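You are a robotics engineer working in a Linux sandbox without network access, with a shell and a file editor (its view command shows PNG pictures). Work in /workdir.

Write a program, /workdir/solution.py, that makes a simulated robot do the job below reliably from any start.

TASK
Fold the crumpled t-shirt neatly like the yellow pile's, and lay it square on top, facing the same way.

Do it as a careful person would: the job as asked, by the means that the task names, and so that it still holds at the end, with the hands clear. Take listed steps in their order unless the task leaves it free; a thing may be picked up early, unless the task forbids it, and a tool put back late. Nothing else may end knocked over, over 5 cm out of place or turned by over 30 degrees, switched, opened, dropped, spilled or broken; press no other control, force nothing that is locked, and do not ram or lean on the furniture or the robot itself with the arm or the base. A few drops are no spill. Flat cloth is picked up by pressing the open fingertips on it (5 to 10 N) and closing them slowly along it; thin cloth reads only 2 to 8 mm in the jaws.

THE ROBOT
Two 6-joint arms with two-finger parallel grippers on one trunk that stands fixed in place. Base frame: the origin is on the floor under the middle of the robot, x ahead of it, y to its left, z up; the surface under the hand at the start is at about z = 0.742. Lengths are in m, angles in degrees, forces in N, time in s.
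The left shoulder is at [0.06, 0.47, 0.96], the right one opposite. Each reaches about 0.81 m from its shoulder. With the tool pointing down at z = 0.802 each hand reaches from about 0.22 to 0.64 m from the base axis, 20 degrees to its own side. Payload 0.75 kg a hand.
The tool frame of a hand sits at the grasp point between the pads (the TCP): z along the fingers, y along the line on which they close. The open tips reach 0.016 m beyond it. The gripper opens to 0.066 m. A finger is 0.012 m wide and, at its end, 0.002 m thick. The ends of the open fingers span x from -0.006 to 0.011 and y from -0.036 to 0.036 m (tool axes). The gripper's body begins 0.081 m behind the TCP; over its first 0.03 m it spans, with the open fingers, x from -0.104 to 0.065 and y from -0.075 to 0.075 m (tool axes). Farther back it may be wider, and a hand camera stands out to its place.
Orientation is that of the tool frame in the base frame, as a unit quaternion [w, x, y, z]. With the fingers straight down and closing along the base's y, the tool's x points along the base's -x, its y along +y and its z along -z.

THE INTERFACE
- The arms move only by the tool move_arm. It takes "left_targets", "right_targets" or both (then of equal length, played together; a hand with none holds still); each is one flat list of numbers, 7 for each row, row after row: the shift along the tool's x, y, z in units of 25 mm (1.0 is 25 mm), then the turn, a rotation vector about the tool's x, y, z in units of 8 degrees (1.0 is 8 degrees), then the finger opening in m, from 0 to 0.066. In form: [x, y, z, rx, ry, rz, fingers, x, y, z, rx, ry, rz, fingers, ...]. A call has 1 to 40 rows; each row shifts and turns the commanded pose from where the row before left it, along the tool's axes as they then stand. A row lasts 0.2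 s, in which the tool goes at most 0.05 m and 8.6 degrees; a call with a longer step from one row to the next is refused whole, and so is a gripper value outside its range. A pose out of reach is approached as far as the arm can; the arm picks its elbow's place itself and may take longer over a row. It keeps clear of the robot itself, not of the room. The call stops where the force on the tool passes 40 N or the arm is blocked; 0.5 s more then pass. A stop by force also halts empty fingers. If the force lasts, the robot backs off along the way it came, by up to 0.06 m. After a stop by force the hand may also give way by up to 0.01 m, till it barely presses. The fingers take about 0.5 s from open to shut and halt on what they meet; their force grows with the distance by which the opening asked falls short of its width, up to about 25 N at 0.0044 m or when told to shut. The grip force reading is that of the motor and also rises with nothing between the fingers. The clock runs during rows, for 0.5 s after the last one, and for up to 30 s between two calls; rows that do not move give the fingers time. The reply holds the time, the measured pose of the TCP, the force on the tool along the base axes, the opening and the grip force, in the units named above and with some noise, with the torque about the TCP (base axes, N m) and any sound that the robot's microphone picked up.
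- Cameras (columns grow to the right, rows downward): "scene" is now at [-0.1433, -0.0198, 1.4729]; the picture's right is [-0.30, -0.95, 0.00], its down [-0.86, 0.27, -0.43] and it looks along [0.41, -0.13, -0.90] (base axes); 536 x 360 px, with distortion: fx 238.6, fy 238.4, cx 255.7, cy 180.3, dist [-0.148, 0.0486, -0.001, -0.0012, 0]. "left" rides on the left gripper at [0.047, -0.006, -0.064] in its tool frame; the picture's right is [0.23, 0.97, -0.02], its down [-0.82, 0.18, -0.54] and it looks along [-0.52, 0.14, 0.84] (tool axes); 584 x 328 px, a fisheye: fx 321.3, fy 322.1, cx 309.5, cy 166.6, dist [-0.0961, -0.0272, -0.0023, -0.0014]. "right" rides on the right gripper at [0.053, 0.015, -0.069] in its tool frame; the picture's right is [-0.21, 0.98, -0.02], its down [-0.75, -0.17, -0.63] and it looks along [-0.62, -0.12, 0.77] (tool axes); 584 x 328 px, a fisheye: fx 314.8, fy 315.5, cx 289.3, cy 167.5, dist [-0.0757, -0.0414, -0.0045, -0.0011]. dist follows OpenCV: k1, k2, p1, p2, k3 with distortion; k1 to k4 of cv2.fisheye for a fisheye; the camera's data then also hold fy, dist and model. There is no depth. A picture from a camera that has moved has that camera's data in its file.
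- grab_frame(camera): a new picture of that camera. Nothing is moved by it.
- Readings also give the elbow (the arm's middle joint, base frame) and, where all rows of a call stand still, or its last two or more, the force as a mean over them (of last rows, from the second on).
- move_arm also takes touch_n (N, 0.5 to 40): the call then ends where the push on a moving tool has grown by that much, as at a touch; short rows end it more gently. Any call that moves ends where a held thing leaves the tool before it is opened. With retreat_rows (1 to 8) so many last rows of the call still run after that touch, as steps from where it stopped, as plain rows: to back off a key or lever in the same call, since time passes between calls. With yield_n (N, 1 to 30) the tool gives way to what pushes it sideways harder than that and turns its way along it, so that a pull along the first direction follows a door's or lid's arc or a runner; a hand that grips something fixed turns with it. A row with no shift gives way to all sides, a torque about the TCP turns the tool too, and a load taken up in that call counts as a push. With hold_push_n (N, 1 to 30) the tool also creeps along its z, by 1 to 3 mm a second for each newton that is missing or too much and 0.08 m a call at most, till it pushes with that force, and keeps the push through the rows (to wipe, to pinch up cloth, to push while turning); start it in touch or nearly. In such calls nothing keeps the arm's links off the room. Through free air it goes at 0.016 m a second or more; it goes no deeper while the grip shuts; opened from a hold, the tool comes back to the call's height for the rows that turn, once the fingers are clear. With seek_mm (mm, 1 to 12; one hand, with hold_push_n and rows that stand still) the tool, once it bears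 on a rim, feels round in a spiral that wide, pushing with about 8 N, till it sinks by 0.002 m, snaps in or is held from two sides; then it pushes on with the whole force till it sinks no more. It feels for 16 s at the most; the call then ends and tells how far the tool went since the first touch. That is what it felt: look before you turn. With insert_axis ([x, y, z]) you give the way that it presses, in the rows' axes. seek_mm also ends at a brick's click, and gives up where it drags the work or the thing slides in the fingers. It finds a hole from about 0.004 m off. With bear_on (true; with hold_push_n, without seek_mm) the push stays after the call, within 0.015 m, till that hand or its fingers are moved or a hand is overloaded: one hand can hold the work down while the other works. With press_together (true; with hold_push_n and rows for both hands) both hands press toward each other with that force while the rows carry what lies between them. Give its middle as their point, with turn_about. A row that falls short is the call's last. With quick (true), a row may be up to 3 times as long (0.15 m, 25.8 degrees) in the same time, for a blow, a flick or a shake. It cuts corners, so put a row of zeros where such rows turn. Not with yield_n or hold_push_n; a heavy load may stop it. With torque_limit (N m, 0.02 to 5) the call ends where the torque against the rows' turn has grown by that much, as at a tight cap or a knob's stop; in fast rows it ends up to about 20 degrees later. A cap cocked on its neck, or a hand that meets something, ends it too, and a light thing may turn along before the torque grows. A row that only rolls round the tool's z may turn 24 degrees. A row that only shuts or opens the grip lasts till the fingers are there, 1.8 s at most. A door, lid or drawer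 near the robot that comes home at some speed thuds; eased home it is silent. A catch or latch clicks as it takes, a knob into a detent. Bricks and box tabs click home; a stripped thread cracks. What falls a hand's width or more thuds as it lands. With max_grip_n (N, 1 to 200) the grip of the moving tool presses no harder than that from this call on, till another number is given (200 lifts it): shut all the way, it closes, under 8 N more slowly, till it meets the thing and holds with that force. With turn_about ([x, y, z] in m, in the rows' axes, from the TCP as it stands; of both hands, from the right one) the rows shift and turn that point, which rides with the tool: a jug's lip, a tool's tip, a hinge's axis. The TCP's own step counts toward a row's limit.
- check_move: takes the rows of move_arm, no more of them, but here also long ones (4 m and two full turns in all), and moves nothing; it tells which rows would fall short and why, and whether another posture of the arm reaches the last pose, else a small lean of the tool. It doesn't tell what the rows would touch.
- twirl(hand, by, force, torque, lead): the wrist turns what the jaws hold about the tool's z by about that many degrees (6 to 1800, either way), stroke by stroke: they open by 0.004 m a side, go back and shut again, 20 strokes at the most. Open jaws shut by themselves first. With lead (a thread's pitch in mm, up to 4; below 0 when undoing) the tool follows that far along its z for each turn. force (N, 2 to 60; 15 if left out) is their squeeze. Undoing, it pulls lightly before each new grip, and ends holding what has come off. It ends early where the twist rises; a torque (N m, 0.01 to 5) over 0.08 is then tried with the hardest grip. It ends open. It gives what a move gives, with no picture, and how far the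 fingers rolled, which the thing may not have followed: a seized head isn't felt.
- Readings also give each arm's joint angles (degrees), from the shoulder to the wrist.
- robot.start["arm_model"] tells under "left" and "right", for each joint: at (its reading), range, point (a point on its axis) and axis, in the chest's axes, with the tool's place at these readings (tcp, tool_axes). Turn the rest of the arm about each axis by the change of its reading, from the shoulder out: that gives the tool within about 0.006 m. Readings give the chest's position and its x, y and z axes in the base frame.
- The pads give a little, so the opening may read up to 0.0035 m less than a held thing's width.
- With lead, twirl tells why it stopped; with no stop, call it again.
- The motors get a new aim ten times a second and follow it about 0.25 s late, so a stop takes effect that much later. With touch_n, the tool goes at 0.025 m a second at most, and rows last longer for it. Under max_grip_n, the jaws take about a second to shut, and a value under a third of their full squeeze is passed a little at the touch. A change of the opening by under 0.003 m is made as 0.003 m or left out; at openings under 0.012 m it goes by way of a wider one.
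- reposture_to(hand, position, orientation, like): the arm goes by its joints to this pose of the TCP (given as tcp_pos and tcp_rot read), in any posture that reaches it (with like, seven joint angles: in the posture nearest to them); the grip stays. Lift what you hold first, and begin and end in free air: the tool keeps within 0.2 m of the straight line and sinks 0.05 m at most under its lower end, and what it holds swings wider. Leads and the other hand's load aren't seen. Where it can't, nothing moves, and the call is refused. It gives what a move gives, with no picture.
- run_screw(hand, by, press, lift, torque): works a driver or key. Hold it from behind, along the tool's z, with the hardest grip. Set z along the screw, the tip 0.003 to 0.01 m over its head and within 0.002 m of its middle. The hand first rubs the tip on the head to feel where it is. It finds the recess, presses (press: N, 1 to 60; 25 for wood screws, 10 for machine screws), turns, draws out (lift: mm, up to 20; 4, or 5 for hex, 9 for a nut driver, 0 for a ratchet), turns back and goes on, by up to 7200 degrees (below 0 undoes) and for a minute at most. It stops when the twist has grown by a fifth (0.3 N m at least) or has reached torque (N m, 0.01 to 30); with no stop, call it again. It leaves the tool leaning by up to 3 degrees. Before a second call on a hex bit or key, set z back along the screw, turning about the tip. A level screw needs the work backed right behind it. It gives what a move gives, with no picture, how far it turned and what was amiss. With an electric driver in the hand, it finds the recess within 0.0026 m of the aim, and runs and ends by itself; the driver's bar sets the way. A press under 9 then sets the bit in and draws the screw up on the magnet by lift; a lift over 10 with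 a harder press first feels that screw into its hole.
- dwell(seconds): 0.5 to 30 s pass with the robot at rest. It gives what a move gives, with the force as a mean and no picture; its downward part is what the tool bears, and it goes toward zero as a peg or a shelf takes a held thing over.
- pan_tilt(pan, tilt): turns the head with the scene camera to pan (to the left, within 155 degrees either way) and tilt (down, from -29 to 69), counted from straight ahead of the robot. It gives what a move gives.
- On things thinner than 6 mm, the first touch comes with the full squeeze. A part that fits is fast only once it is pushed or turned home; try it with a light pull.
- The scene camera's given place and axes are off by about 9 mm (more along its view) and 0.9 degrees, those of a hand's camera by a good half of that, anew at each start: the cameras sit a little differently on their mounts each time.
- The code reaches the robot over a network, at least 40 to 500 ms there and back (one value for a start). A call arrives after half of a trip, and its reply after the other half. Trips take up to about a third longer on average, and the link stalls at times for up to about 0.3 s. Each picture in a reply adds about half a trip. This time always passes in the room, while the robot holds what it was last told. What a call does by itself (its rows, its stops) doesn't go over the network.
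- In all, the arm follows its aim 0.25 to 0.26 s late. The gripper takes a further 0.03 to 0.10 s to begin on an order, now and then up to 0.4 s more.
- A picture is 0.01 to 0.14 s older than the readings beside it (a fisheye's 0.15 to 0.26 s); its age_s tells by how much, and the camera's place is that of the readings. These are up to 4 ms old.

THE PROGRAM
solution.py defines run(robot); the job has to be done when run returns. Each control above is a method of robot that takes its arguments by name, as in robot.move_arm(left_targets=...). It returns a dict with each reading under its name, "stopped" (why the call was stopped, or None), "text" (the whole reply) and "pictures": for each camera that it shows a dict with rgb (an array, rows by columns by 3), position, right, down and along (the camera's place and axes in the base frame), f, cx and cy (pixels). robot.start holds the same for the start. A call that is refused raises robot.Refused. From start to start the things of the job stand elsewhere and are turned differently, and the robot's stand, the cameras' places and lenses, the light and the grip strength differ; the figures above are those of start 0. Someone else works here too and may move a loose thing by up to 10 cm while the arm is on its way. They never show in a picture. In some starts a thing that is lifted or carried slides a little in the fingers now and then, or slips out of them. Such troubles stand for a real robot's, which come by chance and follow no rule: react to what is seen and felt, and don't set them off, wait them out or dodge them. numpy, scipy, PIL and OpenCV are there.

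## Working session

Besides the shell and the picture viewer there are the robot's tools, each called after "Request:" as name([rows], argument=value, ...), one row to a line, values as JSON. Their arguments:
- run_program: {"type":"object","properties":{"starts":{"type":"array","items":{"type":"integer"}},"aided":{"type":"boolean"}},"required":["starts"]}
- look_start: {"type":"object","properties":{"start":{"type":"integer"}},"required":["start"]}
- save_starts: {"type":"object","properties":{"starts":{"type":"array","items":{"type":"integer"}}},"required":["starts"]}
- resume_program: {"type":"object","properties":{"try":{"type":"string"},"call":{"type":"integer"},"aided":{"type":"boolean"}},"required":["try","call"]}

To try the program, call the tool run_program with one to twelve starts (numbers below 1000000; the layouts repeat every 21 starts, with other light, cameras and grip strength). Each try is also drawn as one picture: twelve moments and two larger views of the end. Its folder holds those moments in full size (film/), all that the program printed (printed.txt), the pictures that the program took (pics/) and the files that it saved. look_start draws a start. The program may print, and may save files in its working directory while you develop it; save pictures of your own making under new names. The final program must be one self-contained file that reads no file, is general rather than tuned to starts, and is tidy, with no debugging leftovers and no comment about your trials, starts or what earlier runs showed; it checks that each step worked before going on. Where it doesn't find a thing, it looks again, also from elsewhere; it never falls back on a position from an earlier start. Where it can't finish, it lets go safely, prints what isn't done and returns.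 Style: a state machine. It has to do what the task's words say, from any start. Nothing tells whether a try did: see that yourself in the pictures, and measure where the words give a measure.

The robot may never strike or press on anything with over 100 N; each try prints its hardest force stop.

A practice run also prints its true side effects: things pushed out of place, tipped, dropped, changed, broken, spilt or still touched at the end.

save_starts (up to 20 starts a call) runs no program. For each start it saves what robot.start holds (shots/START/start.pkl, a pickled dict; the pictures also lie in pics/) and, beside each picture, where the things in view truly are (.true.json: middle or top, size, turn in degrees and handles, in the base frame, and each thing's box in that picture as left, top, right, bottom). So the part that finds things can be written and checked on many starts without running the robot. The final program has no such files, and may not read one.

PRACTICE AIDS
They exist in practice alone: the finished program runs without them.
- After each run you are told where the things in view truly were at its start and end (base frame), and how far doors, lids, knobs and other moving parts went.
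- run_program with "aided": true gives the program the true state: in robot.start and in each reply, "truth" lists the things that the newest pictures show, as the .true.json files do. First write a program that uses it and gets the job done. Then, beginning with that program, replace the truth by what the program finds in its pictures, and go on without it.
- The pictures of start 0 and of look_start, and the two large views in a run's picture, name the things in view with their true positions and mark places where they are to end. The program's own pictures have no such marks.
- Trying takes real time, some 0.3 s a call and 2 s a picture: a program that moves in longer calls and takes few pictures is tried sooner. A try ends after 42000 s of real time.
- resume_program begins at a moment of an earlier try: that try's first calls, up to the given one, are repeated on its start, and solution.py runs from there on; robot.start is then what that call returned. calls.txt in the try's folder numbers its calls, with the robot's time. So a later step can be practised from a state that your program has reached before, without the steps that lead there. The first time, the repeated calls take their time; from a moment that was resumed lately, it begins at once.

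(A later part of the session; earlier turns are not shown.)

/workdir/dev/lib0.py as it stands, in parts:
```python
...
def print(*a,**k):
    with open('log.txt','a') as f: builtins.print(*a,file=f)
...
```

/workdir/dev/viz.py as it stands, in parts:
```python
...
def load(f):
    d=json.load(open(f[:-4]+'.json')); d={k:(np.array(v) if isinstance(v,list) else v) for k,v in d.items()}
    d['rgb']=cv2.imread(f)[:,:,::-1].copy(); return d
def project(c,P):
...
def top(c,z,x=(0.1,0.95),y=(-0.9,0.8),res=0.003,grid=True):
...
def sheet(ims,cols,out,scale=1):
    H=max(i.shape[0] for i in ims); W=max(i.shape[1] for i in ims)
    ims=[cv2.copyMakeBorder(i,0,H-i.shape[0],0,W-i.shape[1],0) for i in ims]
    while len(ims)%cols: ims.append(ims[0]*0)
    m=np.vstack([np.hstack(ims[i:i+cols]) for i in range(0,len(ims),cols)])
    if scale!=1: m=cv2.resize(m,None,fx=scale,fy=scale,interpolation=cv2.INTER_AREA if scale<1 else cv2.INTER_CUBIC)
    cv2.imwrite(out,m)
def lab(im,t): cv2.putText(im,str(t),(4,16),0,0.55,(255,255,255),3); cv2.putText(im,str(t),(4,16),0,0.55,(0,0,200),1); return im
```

```bash
cd /workdir; cat > dev/cal_fit.py <<'EOF'
import sys,pickle; sys.path.insert(0,'dev')
from viz import *
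from scipy.spatial.transform import Rotation as Rot
from scipy.optimize import minimize
np.set_printoptions(precision=4,suppress=True,linewidth=200)
def q2R(q): return Rot.from_quat([q[1],q[2],q[3],q[0]]).as_matrix()
UP=4; HALF=56
data=[]
for s in [6,9,14,15,19,7]:
    log=[l for l in pickle.load(open(f'runs/006_start{s}/log.pkl','rb')) if l[0]=='scene']
    f=sorted(glob.glob(f'runs/006_start{s}/pics/*_scene.png'))[1:]
    bg=cv2.GaussianBlur(load(f[0])['rgb'].astype(np.float32),(0,0),0.6)
    zt=[x for x in log[0][2] if 'souv' in x['name']][0]['centre'][2]-0.028
    for k in range(1,len(f)):
        c=load(f[k]); r=log[k][1]
        for h in ('left','right'):
            p=np.array(r[h+'_tcp_pos']); R=q2R(r[h+'_tcp_rot'])
            o=np.round(project(c,p)).astype(int)-HALF
            if o.min()<0 or o[0]+2*HALF>536: continue
            sl=(slice(o[1],o[1]+2*HALF),slice(o[0],o[0]+2*HALF))
            im=c['rgb'][sl].astype(np.float32); B=bg[sl]
            ch=im.sum(2)<0.7*B.sum(2); black=np.median(im[ch],0)*0.9
            d=B-black; a=np.clip(((B-im)*d).sum(2)/((d*d).sum(2)+50),0,1)
            a=cv2.resize(a,None,fx=UP,fy=UP,interpolation=cv2.INTER_LINEAR)
            data.append(dict(s=s,k=k,h=h,c=c,p=p,R=R,o=o,a=a,w=r[h+'_gripper_width'],q=r[h+'_joint angles'],F=r[h+'_ft_force'],zt=zt))
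def tmpl(d,sh,zc=-0.015):
    xa0,xb0,xa1,xb1,t1=sh; T=np.zeros((2*HALF*UP,)*2,np.uint8); W=T.copy(); y=d['w']/2
    def draw(M,pts):
        uv=(project(d['c'],d['p']+np.array(pts)@d['R'].T)-d['o']+0.5)*UP-0.5
        cv2.fillConvexPoly(M,cv2.convexHull(np.round(uv*16).astype(np.int32)),255,cv2.LINE_8,4)
    for sg in (1,-1):
        a=np.array([[xa0,y,0.016],[xb0,y,0.016],[xa0,y+0.002,0.016],[xb0,y+0.002,0.016]])*[1,sg,1]
        b=np.array([[xa1,y,-0.03],[xb1,y,-0.03],[xa1,y+t1,-0.03],[xb1,y+t1,-0.03]])*[1,sg,1]
        draw(T,np.vstack([a,b,b-[0,0,0.05]])); draw(W,np.vstack([a,a+(b-a)*0.6]))
    draw(T,[[x,yy,z] for x in (-0.015,0.015) for yy in (-0.075,0.075) for z in (-0.081,-0.11)])
    W=cv2.dilate(W,cv2.getStructuringElement(cv2.MORPH_ELLIPSE,(29,29)))
    x0,y0,w,h=cv2.boundingRect(W)
    T=cv2.GaussianBlur(T.astype(np.float32)/255,(0,0),0.6*UP)
    return T[y0:y0+h,x0:x0+w],W[y0:y0+h,x0:x0+w].astype(np.float32)/255,np.array([x0,y0])
def match(d,sh,near=None,rad=20):
    T,W,xy=tmpl(d,sh); c=xy+(0 if near is None else np.round(near*UP).astype(int)); lo=np.maximum(c-rad*UP,0)
    sub=d['a'][lo[1]:c[1]+rad*UP+T.shape[0],lo[0]:c[0]+rad*UP+T.shape[1]]
    e=cv2.matchTemplate(sub,T,cv2.TM_SQDIFF,mask=W)/W.sum()
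    v,_,loc,_=cv2.minMaxLoc(e); return (lo+loc-xy)/UP,v
if __name__=='__main__':
    sh=np.array([-0.004,0.006,-0.012,0.014,0.018])
    for d in data: d['d'],d['v']=match(d,sh)
    good=sorted(data,key=lambda d:d['v'])[:200:4]
    r=minimize(lambda x:np.mean([match(d,x,d['d'],3)[1] for d in good]),sh,method='Nelder-Mead',options=dict(maxfev=150,initial_simplex=np.vstack([sh,sh+np.eye(5)*0.004])))
    print(r.x,r.fun); sh=r.x
    for d in data: d['d'],d['v']=match(d,sh)
    print(np.percentile([d['v'] for d in data],[10,50,80,90,97]))
    ims=[]
    for d in data[3::12][:30]:
        T,W,xy=tmpl(d,sh); im=cv2.cvtColor((255-d['a']*255).astype(np.uint8),cv2.COLOR_GRAY2BGR)
        cs,_=cv2.findContours((T>0.5).astype(np.uint8),cv2.RETR_LIST,cv2.CHAIN_APPROX_NONE)
        cv2.drawContours(im,cs,-1,(0,0,255),1,offset=tuple((xy+d['d']*UP).astype(int)))
        c=(HALF*UP+d['d']*UP).astype(int)
        ims.append(lab(im[c[1]-110:c[1]+50,c[0]-100:c[0]+100].copy(),f"{d['v']:.3f}"))
    sheet(ims,6,'m1.png')
    pickle.dump([{k:v for k,v in d.items() if k!='a'}|{'c':{k:v for k,v in d['c'].items() if k!='rgb'}} for d in data],open('dev/caldata.pkl','wb'))
EOF
python3 dev/cal_fit.py
```

```text
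[-0.0011  0.0042 -0.0121  0.0147  0.0191] 0.03614859003573656
[0.0267 0.0472 0.0646 0.0732 0.0852]
```

View /workdir/m1.png

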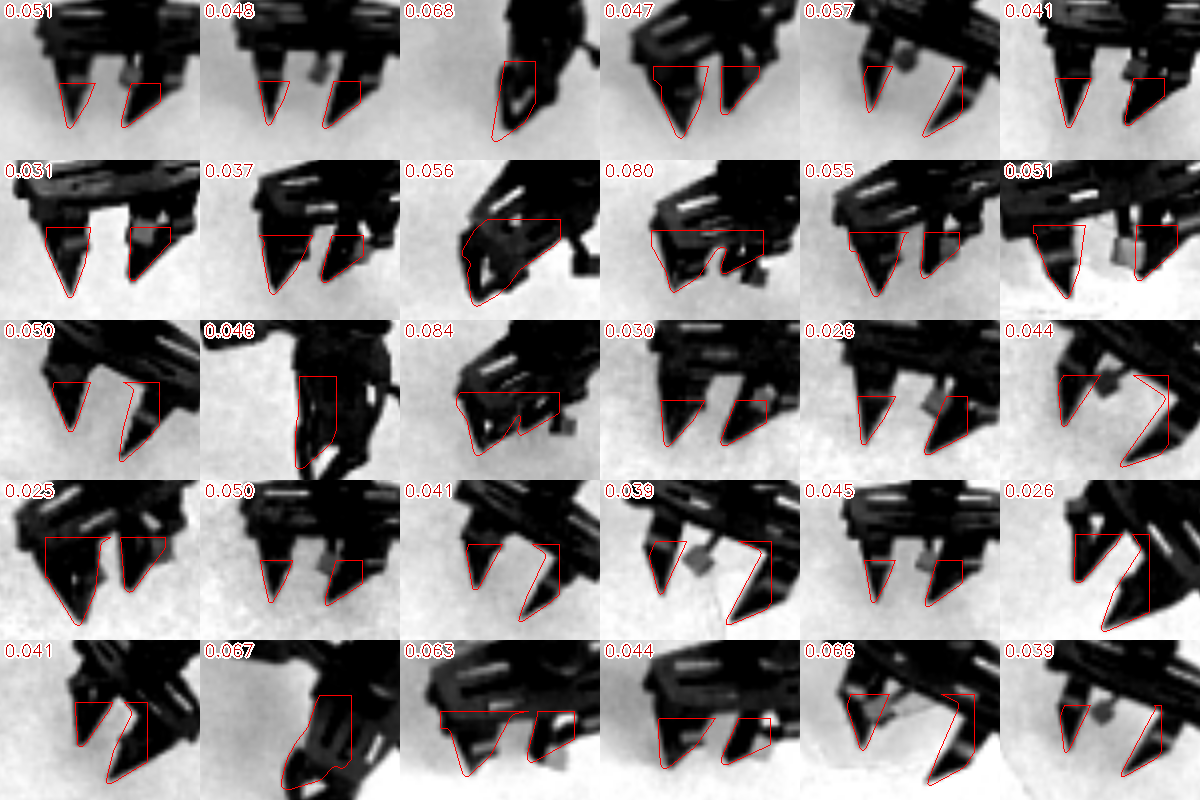

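```bash
cd /workdir; sed -i 's|a=np.clip(((B-im)\*d).sum(2)/((d\*d).sum(2)+50),0,1)|a=np.clip((((B-im)*d).sum(2)/((d*d).sum(2)+50)-0.15)/0.75,0,1)|' dev/cal_fit.py; python3 dev/cal_fit.py; cat > dev/cal_model.py <<'EOF'
import sys,pickle; sys.path.insert(0,'dev')
from viz import *
from scipy.spatial.transform import Rotation as Rot
from scipy.optimize import least_squares
np.set_printoptions(precision=2,suppress=True,linewidth=200)
D=pickle.load(open('dev/caldata.pkl','rb'))
def jac(m,q,tip):
    pts=np.array(m['point'])+[0,0,0.96]; ax=np.array(m['axis'],float)
    for i in range(7):
        if i==2: continue
        R=Rot.from_rotvec(ax[i]*np.radians(q[i]-m['at'][i])).as_matrix()
        pts[i+1:]=(pts[i+1:]-pts[i])@R.T+pts[i]; ax[i+1:]=ax[i+1:]@R.T
    return np.array([np.cross(ax[i],tip-pts[i]) for i in (0,1,3,4,5,6)]).T
for s in [6,9,14,15,19,7]:
    am=pickle.load(open(f'shots/{s}/start.pkl','rb'))['arm_model']
    ds=[d for d in D if d['s']==s]
    for d in ds:
        d['tip']=d['p']+0.012*d['R'][:,2]; d['uv']=project(d['c'],d['tip'])+d['d']; d['J']=jac(am[d['h']],d['q'],d['tip'])
        v=d['tip']-d['c']['position']; v[2]=0; d['side']=abs(v@d['R'][:,1])/np.linalg.norm(v)
    print('== start',s,'touch z err (mm)',{h:np.array([(d['p']+d['R']@[0.003,0,0.016])[2]-d['zt'] for d in ds if d['h']==h and d['k']%4==2])*1e3 for h in ('left','right')})
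    ds=[d for d in ds if d['side']<0.8]
    def res(x,ds,mode):
        out=[]
        for d in ds:
            c=dict(d['c']); R=Rot.from_rotvec(x[:3]*np.radians(0.9)).as_matrix(); c['position']=c['position']+x[3:6]*0.009
            for k in ('right','down','along'): c[k]=R@c[k]
            a=x[6:12] if d['h']=='left' else x[12:18]
            e={'none':0*a[:3],'shift':a[:3]*0.006,'joint':d['J']@(a*np.radians(1.0)),'shift+tool':a[:3]*0.006+d['R']@a[3:]*0.004}[mode]
            out.append(project(c,d['tip']+e)-d['uv'])
        return np.array(out)
    for mode in ('none','shift','shift+tool','joint'):
        r=least_squares(lambda x:np.r_[res(x,ds,mode).ravel()/0.6,x],np.zeros(18),loss='soft_l1',f_scale=2)
        e=res(r.x,ds,mode); print(mode,len(ds),'rms px',np.sqrt((e**2).mean(0)),'max',abs(e).max(0),r.x)
EOF
python3 dev/cal_model.py
```

```text
[ 0.0002  0.0053 -0.0141  0.0139  0.0199] 0.02665549877099693
[0.0174 0.0389 0.0618 0.0726 0.0879]
== start 6 touch z err (mm) {'left': array([0.62, 3.13, 0.79, 2.38, 1.73, 0.92, 0.13, 5.95]), 'right': array([ 0.28,  0.46, -0.01,  1.25,  4.18,  0.76,  0.71,  0.32])}
none 45 rms px [0.64 0.36] max [2.39 0.96] [-0.38 -0.38  0.15 -0.07  0.93 -1.56  0.    0.    0.    0.    0.    0.    0.    0.    0.    0.    0.    0.  ]
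shift 45 rms px [0.34 0.35] max [0.6  0.87] [-0.42 -0.1   0.18 -0.4   0.89 -0.33 -0.2   0.39  0.36 -0.    0.   -0.    0.48 -1.04 -0.14  0.    0.    0.  ]
shift+tool 45 rms px [0.29 0.33] max [0.58 0.9 ] [-0.58 -0.05  0.13 -0.3   1.11 -0.47 -0.14  0.26  0.27  0.34 -0.09  0.12  0.34 -1.02  0.04  0.33  0.14 -0.07]
joint 45 rms px [0.27 0.31] max [0.58 0.75] [-0.26  0.55 -0.12  0.13  0.9  -1.01  0.28  0.54  0.17  0.1   0.68  0.01 -0.03  0.89  0.22 -0.98  0.9  -0.01]
== start 9 touch z err (mm) {'left': array([7.57, 1.23, 0.6 , 0.68, 0.93, 0.66, 0.81, 0.87]), 'right': array([0.81, 3.64, 2.35, 1.35, 0.55, 0.98, 1.41, 3.44])}
none 41 rms px [0.53 0.62] max [1.27 1.49] [-0.33  0.38 -0.88  0.4  -0.11 -0.29  0.    0.    0.    0.    0.    0.    0.    0.    0.    0.    0.    0.  ]
shift 41 rms px [0.39 0.33] max [1.06 0.89] [-0.62  0.7  -0.43  0.45 -0.11  0.24 -1.03  0.17  0.05  0.   -0.   -0.    0.65 -0.09 -0.21  0.    0.    0.  ]
shift+tool 41 rms px [0.33 0.35] max [0.9  0.95] [-0.66  0.72 -0.5   0.49 -0.05  0.39 -0.89  0.1   0.04  0.22 -0.07 -0.38  0.51 -0.06 -0.29  0.04 -0.08 -0.71]
joint 41 rms px [0.24 0.31] max [0.74 0.81] [-0.75  0.75 -1.14  0.74  0.32  0.29  0.31  0.17 -0.27  0.32  0.22  0.   -1.07  0.29 -0.33  1.05 -0.   -0.01]
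== start 14 touch z err (mm) {'left': array([-0.19,  0.15,  0.83,  0.23,  1.76,  2.59,  1.15,  2.45]), 'right': array([1.55, 1.09, 6.62, 0.12, 4.62, 2.13, 4.12, 0.08])}
none 50 rms px [0.95 0.46] max [3.26 1.12] [ 0.5  -0.66  1.36  1.18  1.26 -1.63  0.    0.    0.    0.    0.    0.    0.    0.    0.    0.    0.    0.  ]
shift 50 rms px [0.42 0.44] max [1.59 1.13] [ 0.68 -0.06  1.22  0.6   1.06  0.31 -0.64  0.52  0.5   0.   -0.   -0.    0.23 -1.37 -0.73  0.    0.    0.  ]
shift+tool 50 rms px [0.36 0.35] max [1.3  0.82] [ 0.55  0.04  1.15  0.76  1.22  0.53 -0.54  0.34  0.56  0.35 -0.06 -0.46  0.05 -1.2  -0.98  0.23 -0.16 -1.46]
joint 50 rms px [0.37 0.37] max [1.5  1.13] [ 1.27  0.51  0.71  1.53  0.08 -0.56  0.16  0.86 -0.5   1.43  0.05 -0.01 -1.11  0.82  0.85  0.44  1.04 -0.02]
== start 15 touch z err (mm) {'left': array([-0.2 ,  3.65, -0.63, -0.42, -0.32,  2.03, -0.17, -0.51]), 'right': array([1.6 , 1.14, 0.76, 3.14, 1.46, 1.43, 2.25, 3.13])}
none 37 rms px [0.62 0.4 ] max [1.46 0.86] [ 0.12 -1.17 -0.7   0.29  0.83 -1.29  0.    0.    0.    0.    0.    0.    0.    0.    0.    0.    0.    0.  ]
shift 37 rms px [0.26 0.4 ] max [0.53 0.86] [ 0.34 -0.8  -0.27 -0.08  0.02  0.06 -0.32  0.73  0.05 -0.   -0.   -0.    0.37 -0.75 -0.09  0.    0.    0.  ]
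shift+tool 37 rms px [0.23 0.36] max [0.59 0.77] [ 0.37 -0.87 -0.36 -0.1   0.03 -0.12 -0.23  0.54  0.24  0.42  0.   -0.05  0.3  -0.56 -0.16  0.33 -0.22 -0.33]
joint 37 rms px [0.25 0.36] max [0.58 0.78] [ 0.38 -0.4  -0.47  0.29  0.23 -0.27 -0.02 -0.05  0.64 -0.23  0.76 -0.   -0.27  0.56  0.    0.02  0.4   0.  ]
== start 19 touch z err (mm) {'left': array([ 5.45,  0.98,  1.25,  0.52, -0.07,  0.3 ,  0.12,  0.65]), 'right': array([ 0.88, -0.04, -0.32, -0.33, -0.22, -0.22, -0.41, -0.33])}
none 38 rms px [0.26 0.33] max [0.54 0.78] [ 0.09 -0.75 -0.83 -0.49 -1.3   0.38  0.    0.    0.    0.    0.    0.    0.    0.    0.    0.    0.    0.  ]
shift 38 rms px [0.23 0.33] max [0.46 0.73] [-0.06 -0.65 -0.75 -0.47 -0.97  0.58  0.07  0.47 -0.35 -0.    0.   -0.    0.24  0.12 -0.02  0.    0.    0.  ]
shift+tool 38 rms px [0.16 0.31] max [0.38 0.64] [-0.13 -0.67 -0.7  -0.47 -0.97  0.42  0.14  0.3  -0.46  0.18  0.25  0.18  0.17  0.29  0.17  0.37 -0.13 -0.21]
joint 38 rms px [0.23 0.32] max [0.45 0.72] [-0.21 -0.31 -0.67 -0.23 -0.8   0.53 -0.14  0.46  0.24 -0.03  0.21  0.01  0.03  0.37 -0.15  0.51 -0.01  0.  ]
== start 7 touch z err (mm) {'left': array([ 7.5 ,  3.16,  0.18, -0.11,  4.26,  0.84, -0.19, 11.04]), 'right': array([ 6.13,  8.74, -0.23,  0.48,  0.73, -0.41,  0.22,  0.5 ])}
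none 44 rms px [0.59 0.49] max [1.87 1.67] [ 0.18  0.55  0.82 -1.5  -0.85  2.95  0.    0.    0.    0.    0.    0.    0.    0.    0.    0.    0.    0.  ]
shift 44 rms px [0.45 0.42] max [1.08 1.35] [ 0.13  0.3   0.48 -1.16 -0.46  1.86  1.01 -0.32 -0.82  0.    0.    0.   -0.23  0.65 -0.15  0.    0.    0.  ]
shift+tool 44 rms px [0.41 0.39] max [0.85 1.38] [ 0.2   0.36  0.46 -1.11 -0.44  2.19  0.76 -0.43 -0.67  0.2   0.05 -1.03 -0.06  0.75 -0.35 -0.13 -0.3  -0.24]
joint 44 rms px [0.29 0.38] max [0.64 1.18] [-0.18  0.21  1.07 -1.39 -0.1   2.84 -0.78 -0.16 -0.18  0.57  0.11  0.01  0.88 -0.06 -1.03 -0.57  0.03  0.  ]
```

```bash
mkdir -p /workdir/src && cd /workdir && cat > src/00_head.py <<'EOF'
"""Spread out a crumpled t-shirt, fold it and lay it square on the pile of folded ones."""
import cv2
import numpy as np
from scipy import ndimage
from scipy.optimize import least_squares
from scipy.spatial import cKDTree
from scipy.spatial.transform import Rotation

LEFT, RIGHT = HANDS = ("left", "right")
OTHER = {LEFT: RIGHT, RIGHT: LEFT}
UP = np.array([0.0, 0.0, 1.0])


class Setback(Exception):
    """A step did not work: the job goes on from a fresh look at the table."""


class Failure(Exception):
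    """The job can't be finished."""


def unit(v):
    return np.asarray(v, float) / (np.linalg.norm(v) + 1e-12)


def heading(v):
    return float(np.degrees(np.arctan2(v[1], v[0])))


def direction(angle):
    return np.array([np.cos(np.radians(angle)), np.sin(np.radians(angle))])


def turn2(angle):
    c, s = direction(angle)
    return np.array([[c, -s], [s, c]])


def wrap(angle, period=360.0):
    return (angle + period / 2) % period - period / 2


def at(xy, z):
    return np.array([xy[0], xy[1], z], float)


EOF
cat > src/20_camera.py <<'EOF'
# ---------------------------------------------------------------- camera

def project(cam, points):
    """Pixels of base-frame points in the scene camera."""
    q = (np.asarray(points, float) - cam["position"]) @ np.array([cam["right"], cam["down"], cam["along"]]).T
    k1, k2, p1, p2, k3 = cam["dist"]
    a, b = q[..., 0] / q[..., 2], q[..., 1] / q[..., 2]
    r2 = a * a + b * b
    s = 1 + r2 * (k1 + r2 * (k2 + r2 * k3))
    x = a * s + 2 * p1 * a * b + p2 * (r2 + 2 * a * a)
    y = b * s + p1 * (r2 + 2 * b * b) + 2 * p2 * a * b
    return np.stack([cam["f"] * x + cam["cx"], cam["fy"] * y + cam["cy"]], -1)


def nudged(cam, turn, shift):
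    rot = Rotation.from_rotvec(turn).as_matrix()
    return {**cam, "position": cam["position"] + shift, **{k: rot @ cam[k] for k in ("right", "down", "along")}}


def find_fingers(cam, empty_rgb, pos, rot, width):
    """How many pixels the open fingertips lie from where the readings put them, or None."""
    zoom, half, search = 4, 60, 24
    corner = np.round(project(cam, pos)).astype(int) - half
    centre = tuple(float(v) for v in corner + half - 0.5)
    now, before = (cv2.getRectSubPix(np.ascontiguousarray(rgb), (2 * half, 2 * half), centre).astype(np.float32)
                   for rgb in (cam["rgb"], empty_rgb))
    darker = now.sum(2) < 0.7 * before.sum(2)
    if darker.sum() < 100:
        return None
    span = before - 0.9 * np.median(now[darker], 0)
    cover = np.clip((((before - now) * span).sum(2) / ((span * span).sum(2) + 50) - 0.15) / 0.75, 0, 1)
    cover = cv2.resize(cover.astype(np.float32), None, fx=zoom, fy=zoom)

    def draw(canvas, points):
        uv = (project(cam, pos + points @ rot.T) - corner + 0.5) * zoom - 0.5
        cv2.fillConvexPoly(canvas, cv2.convexHull(np.round(uv * 16).astype(np.int32)), 1, cv2.LINE_8, 4)

    def section(xs, thickness, z, side):
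        return np.array([[x, side * (width / 2 + t), z] for x in xs for t in (0, thickness)])

    shape, weight = np.zeros((2,) + cover.shape, np.uint8)
    for side in (1, -1):
        tip, root = section((0.0, 0.005), 0.002, TIP, side), section((-0.014, 0.014), 0.02, -0.03, side)
        draw(shape, np.vstack([tip, root, root - 0.05 * UP]))
        draw(weight, np.vstack([tip, 0.4 * tip + 0.6 * root]))
    weight = cv2.dilate(weight, disc(14))
    x, y, w, h = cv2.boundingRect(weight)
    shape = cv2.GaussianBlur(shape.astype(np.float32), (0, 0), 0.6 * zoom)[y:y + h, x:x + w]
    weight = weight[y:y + h, x:x + w].astype(np.float32)
    x0, y0 = max(x - search * zoom, 0), max(y - search * zoom, 0)
    window = cover[y0:y + h + search * zoom, x0:x + w + search * zoom]
    misfit, _, best, _ = cv2.minMaxLoc(cv2.matchTemplate(window, shape, cv2.TM_SQDIFF, mask=weight))
    return (np.array(best) + [x0 - x, y0 - y]) / zoom if misfit / weight.sum() < 0.11 else None


def fit_camera(cam, sightings):
    """The camera's true pose and each arm's offset, from sightings (hand, fingertips as read, pixel)."""
    def model(x):
        return nudged(cam, x[:3] * np.radians(0.9), x[3:6] * 0.009), {LEFT: x[6:8] * 0.005, RIGHT: x[8:] * 0.005}

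    def misses(x):
        true_cam, offset = model(x)
        return np.array([project(true_cam, tip + at(offset[hand], 0)) - uv for hand, tip, uv in sightings])

    x = least_squares(lambda x: np.r_[misses(x).ravel() / 0.5, x], np.zeros(10), loss="soft_l1", f_scale=2).x
    return *model(x), float(np.median(np.linalg.norm(misses(x), axis=1)))


def disc(radius):
    return cv2.getStructuringElement(cv2.MORPH_ELLIPSE, (2 * radius + 1, 2 * radius + 1))


EOF
cat > dev/t5.py <<'EOF'
import sys,pickle; sys.path.insert(0,'dev')
from viz import *
import viz
TIP=0.016
exec(open('src/00_head.py').read()+open('src/20_camera.py').read())
def q2R(q): return Rotation.from_quat([q[1],q[2],q[3],q[0]]).as_matrix()
ims=[];pl=[];cams={}
for s in [0,1,2,3,4,5,6,8,9,10,12,14]:
    log=[l for l in pickle.load(open(f'runs/005_start{s}/log.pkl','rb')) if l[0]=='scene']
    f=sorted(glob.glob(f'runs/005_start{s}/pics/*_scene.png'))[1:]
    zt=json.load(open(f'shots/{s}/pics/000_scene.true.json'))['things'][0]['centre'][2]-0.028
    bg=load(f[0]); S=[]
    for k in range(1,5):
        c=load(f[k]); r=log[k][1]
        for h in HANDS:
            p=np.array(r[h+'_tcp_pos']); R=q2R(r[h+'_tcp_rot']); d=find_fingers(c,bg['rgb'],p,R,r[h+'_gripper_width'])
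            if d is not None: S.append((h,p+0.012*R[:,2],project(c,p+0.012*R[:,2])+d))
    cam,off,e=fit_camera(bg,S); print(s,len(S),off,round(e,2))
    cams[s]=({k:v for k,v in cam.items() if k!='rgb'},zt)
    if s in (1,3,4,8,9,12):
        x=(0.17,0.68);y=(-0.22,0.3);res=0.001
        im=top({**cam,'rgb':load(f[-1])['rgb']},zt+0.004,x,y,res)
        t=[a for a in log[-1][2] if 'souv' in a['name']][0]
        for p in t['own_corners']+[t['neck']]: cv2.circle(im,(int((y[1]-p[1])/res),int((x[1]-p[0])/res)),3,(0,0,255),-1)
        ims.append(lab(im,s))
    t=max([a for a in log[0][2] if 'folded' in a['name']],key=lambda a:a['centre'][2]); c=t['centre']
    g=np.stack(np.meshgrid(np.arange(-.125,.125,.001),np.arange(.15,-.15,-.001)),-1)@turn2(t['yaw']).T+c[:2]
    uv=project(cam,np.dstack([g,g[...,0]*0+t['foot_top_z'][1]])).astype(np.float32)
    im=cv2.remap(bg['rgb'],uv[...,0],uv[...,1],cv2.INTER_CUBIC)[:,:,::-1].copy(); cv2.rectangle(im,(125-94,150-114),(125+94,150+114),(0,0,255),1); pl.append(lab(im,s))
sheet(ims,3,'m1.png'); sheet(pl,6,'m2.png'); pickle.dump(cams,open('dev/cams005.pkl','wb'))
EOF
python3 dev/t5.py
```

```text
0 8 {'left': array([-0.00188067,  0.00067067]), 'right': array([ 0.00456673, -0.00421219])} 0.32
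1 8 {'left': array([0.00248786, 0.00242023]), 'right': array([-0.00362466,  0.00133889])} 0.27
2 8 {'left': array([-0.00546198, -0.00802757]), 'right': array([0.00186423, 0.00126409])} 0.88
3 8 {'left': array([-0.00210368, -0.00061843]), 'right': array([-0.00055741,  0.00295586])} 0.48
4 8 {'left': array([-0.00124235, -0.00343038]), 'right': array([-0.00211146,  0.00175881])} 0.42
5 8 {'left': array([-0.00248884, -0.00269157]), 'right': array([-0.00116835,  0.00161549])} 0.5
6 8 {'left': array([-0.00239454,  0.00246028]), 'right': array([ 0.00204341, -0.00611128])} 0.45
8 8 {'left': array([-0.00300882, -0.00203663]), 'right': array([-0.00055621,  0.00026748])} 0.3
9 8 {'left': array([-0.00279129, -0.00092317]), 'right': array([0.00058075, 0.00059415])} 0.43
10 8 {'left': array([-0.00018425, -0.00179309]), 'right': array([0.00109397, 0.00149598])} 0.26
12 8 {'left': array([-0.00205307, -0.003645  ]), 'right': array([-0.00072462,  0.00323344])} 0.32
14 8 {'left': array([-0.00297627,  0.00165039]), 'right': array([-0.00013885, -0.00526292])} 0.3
```

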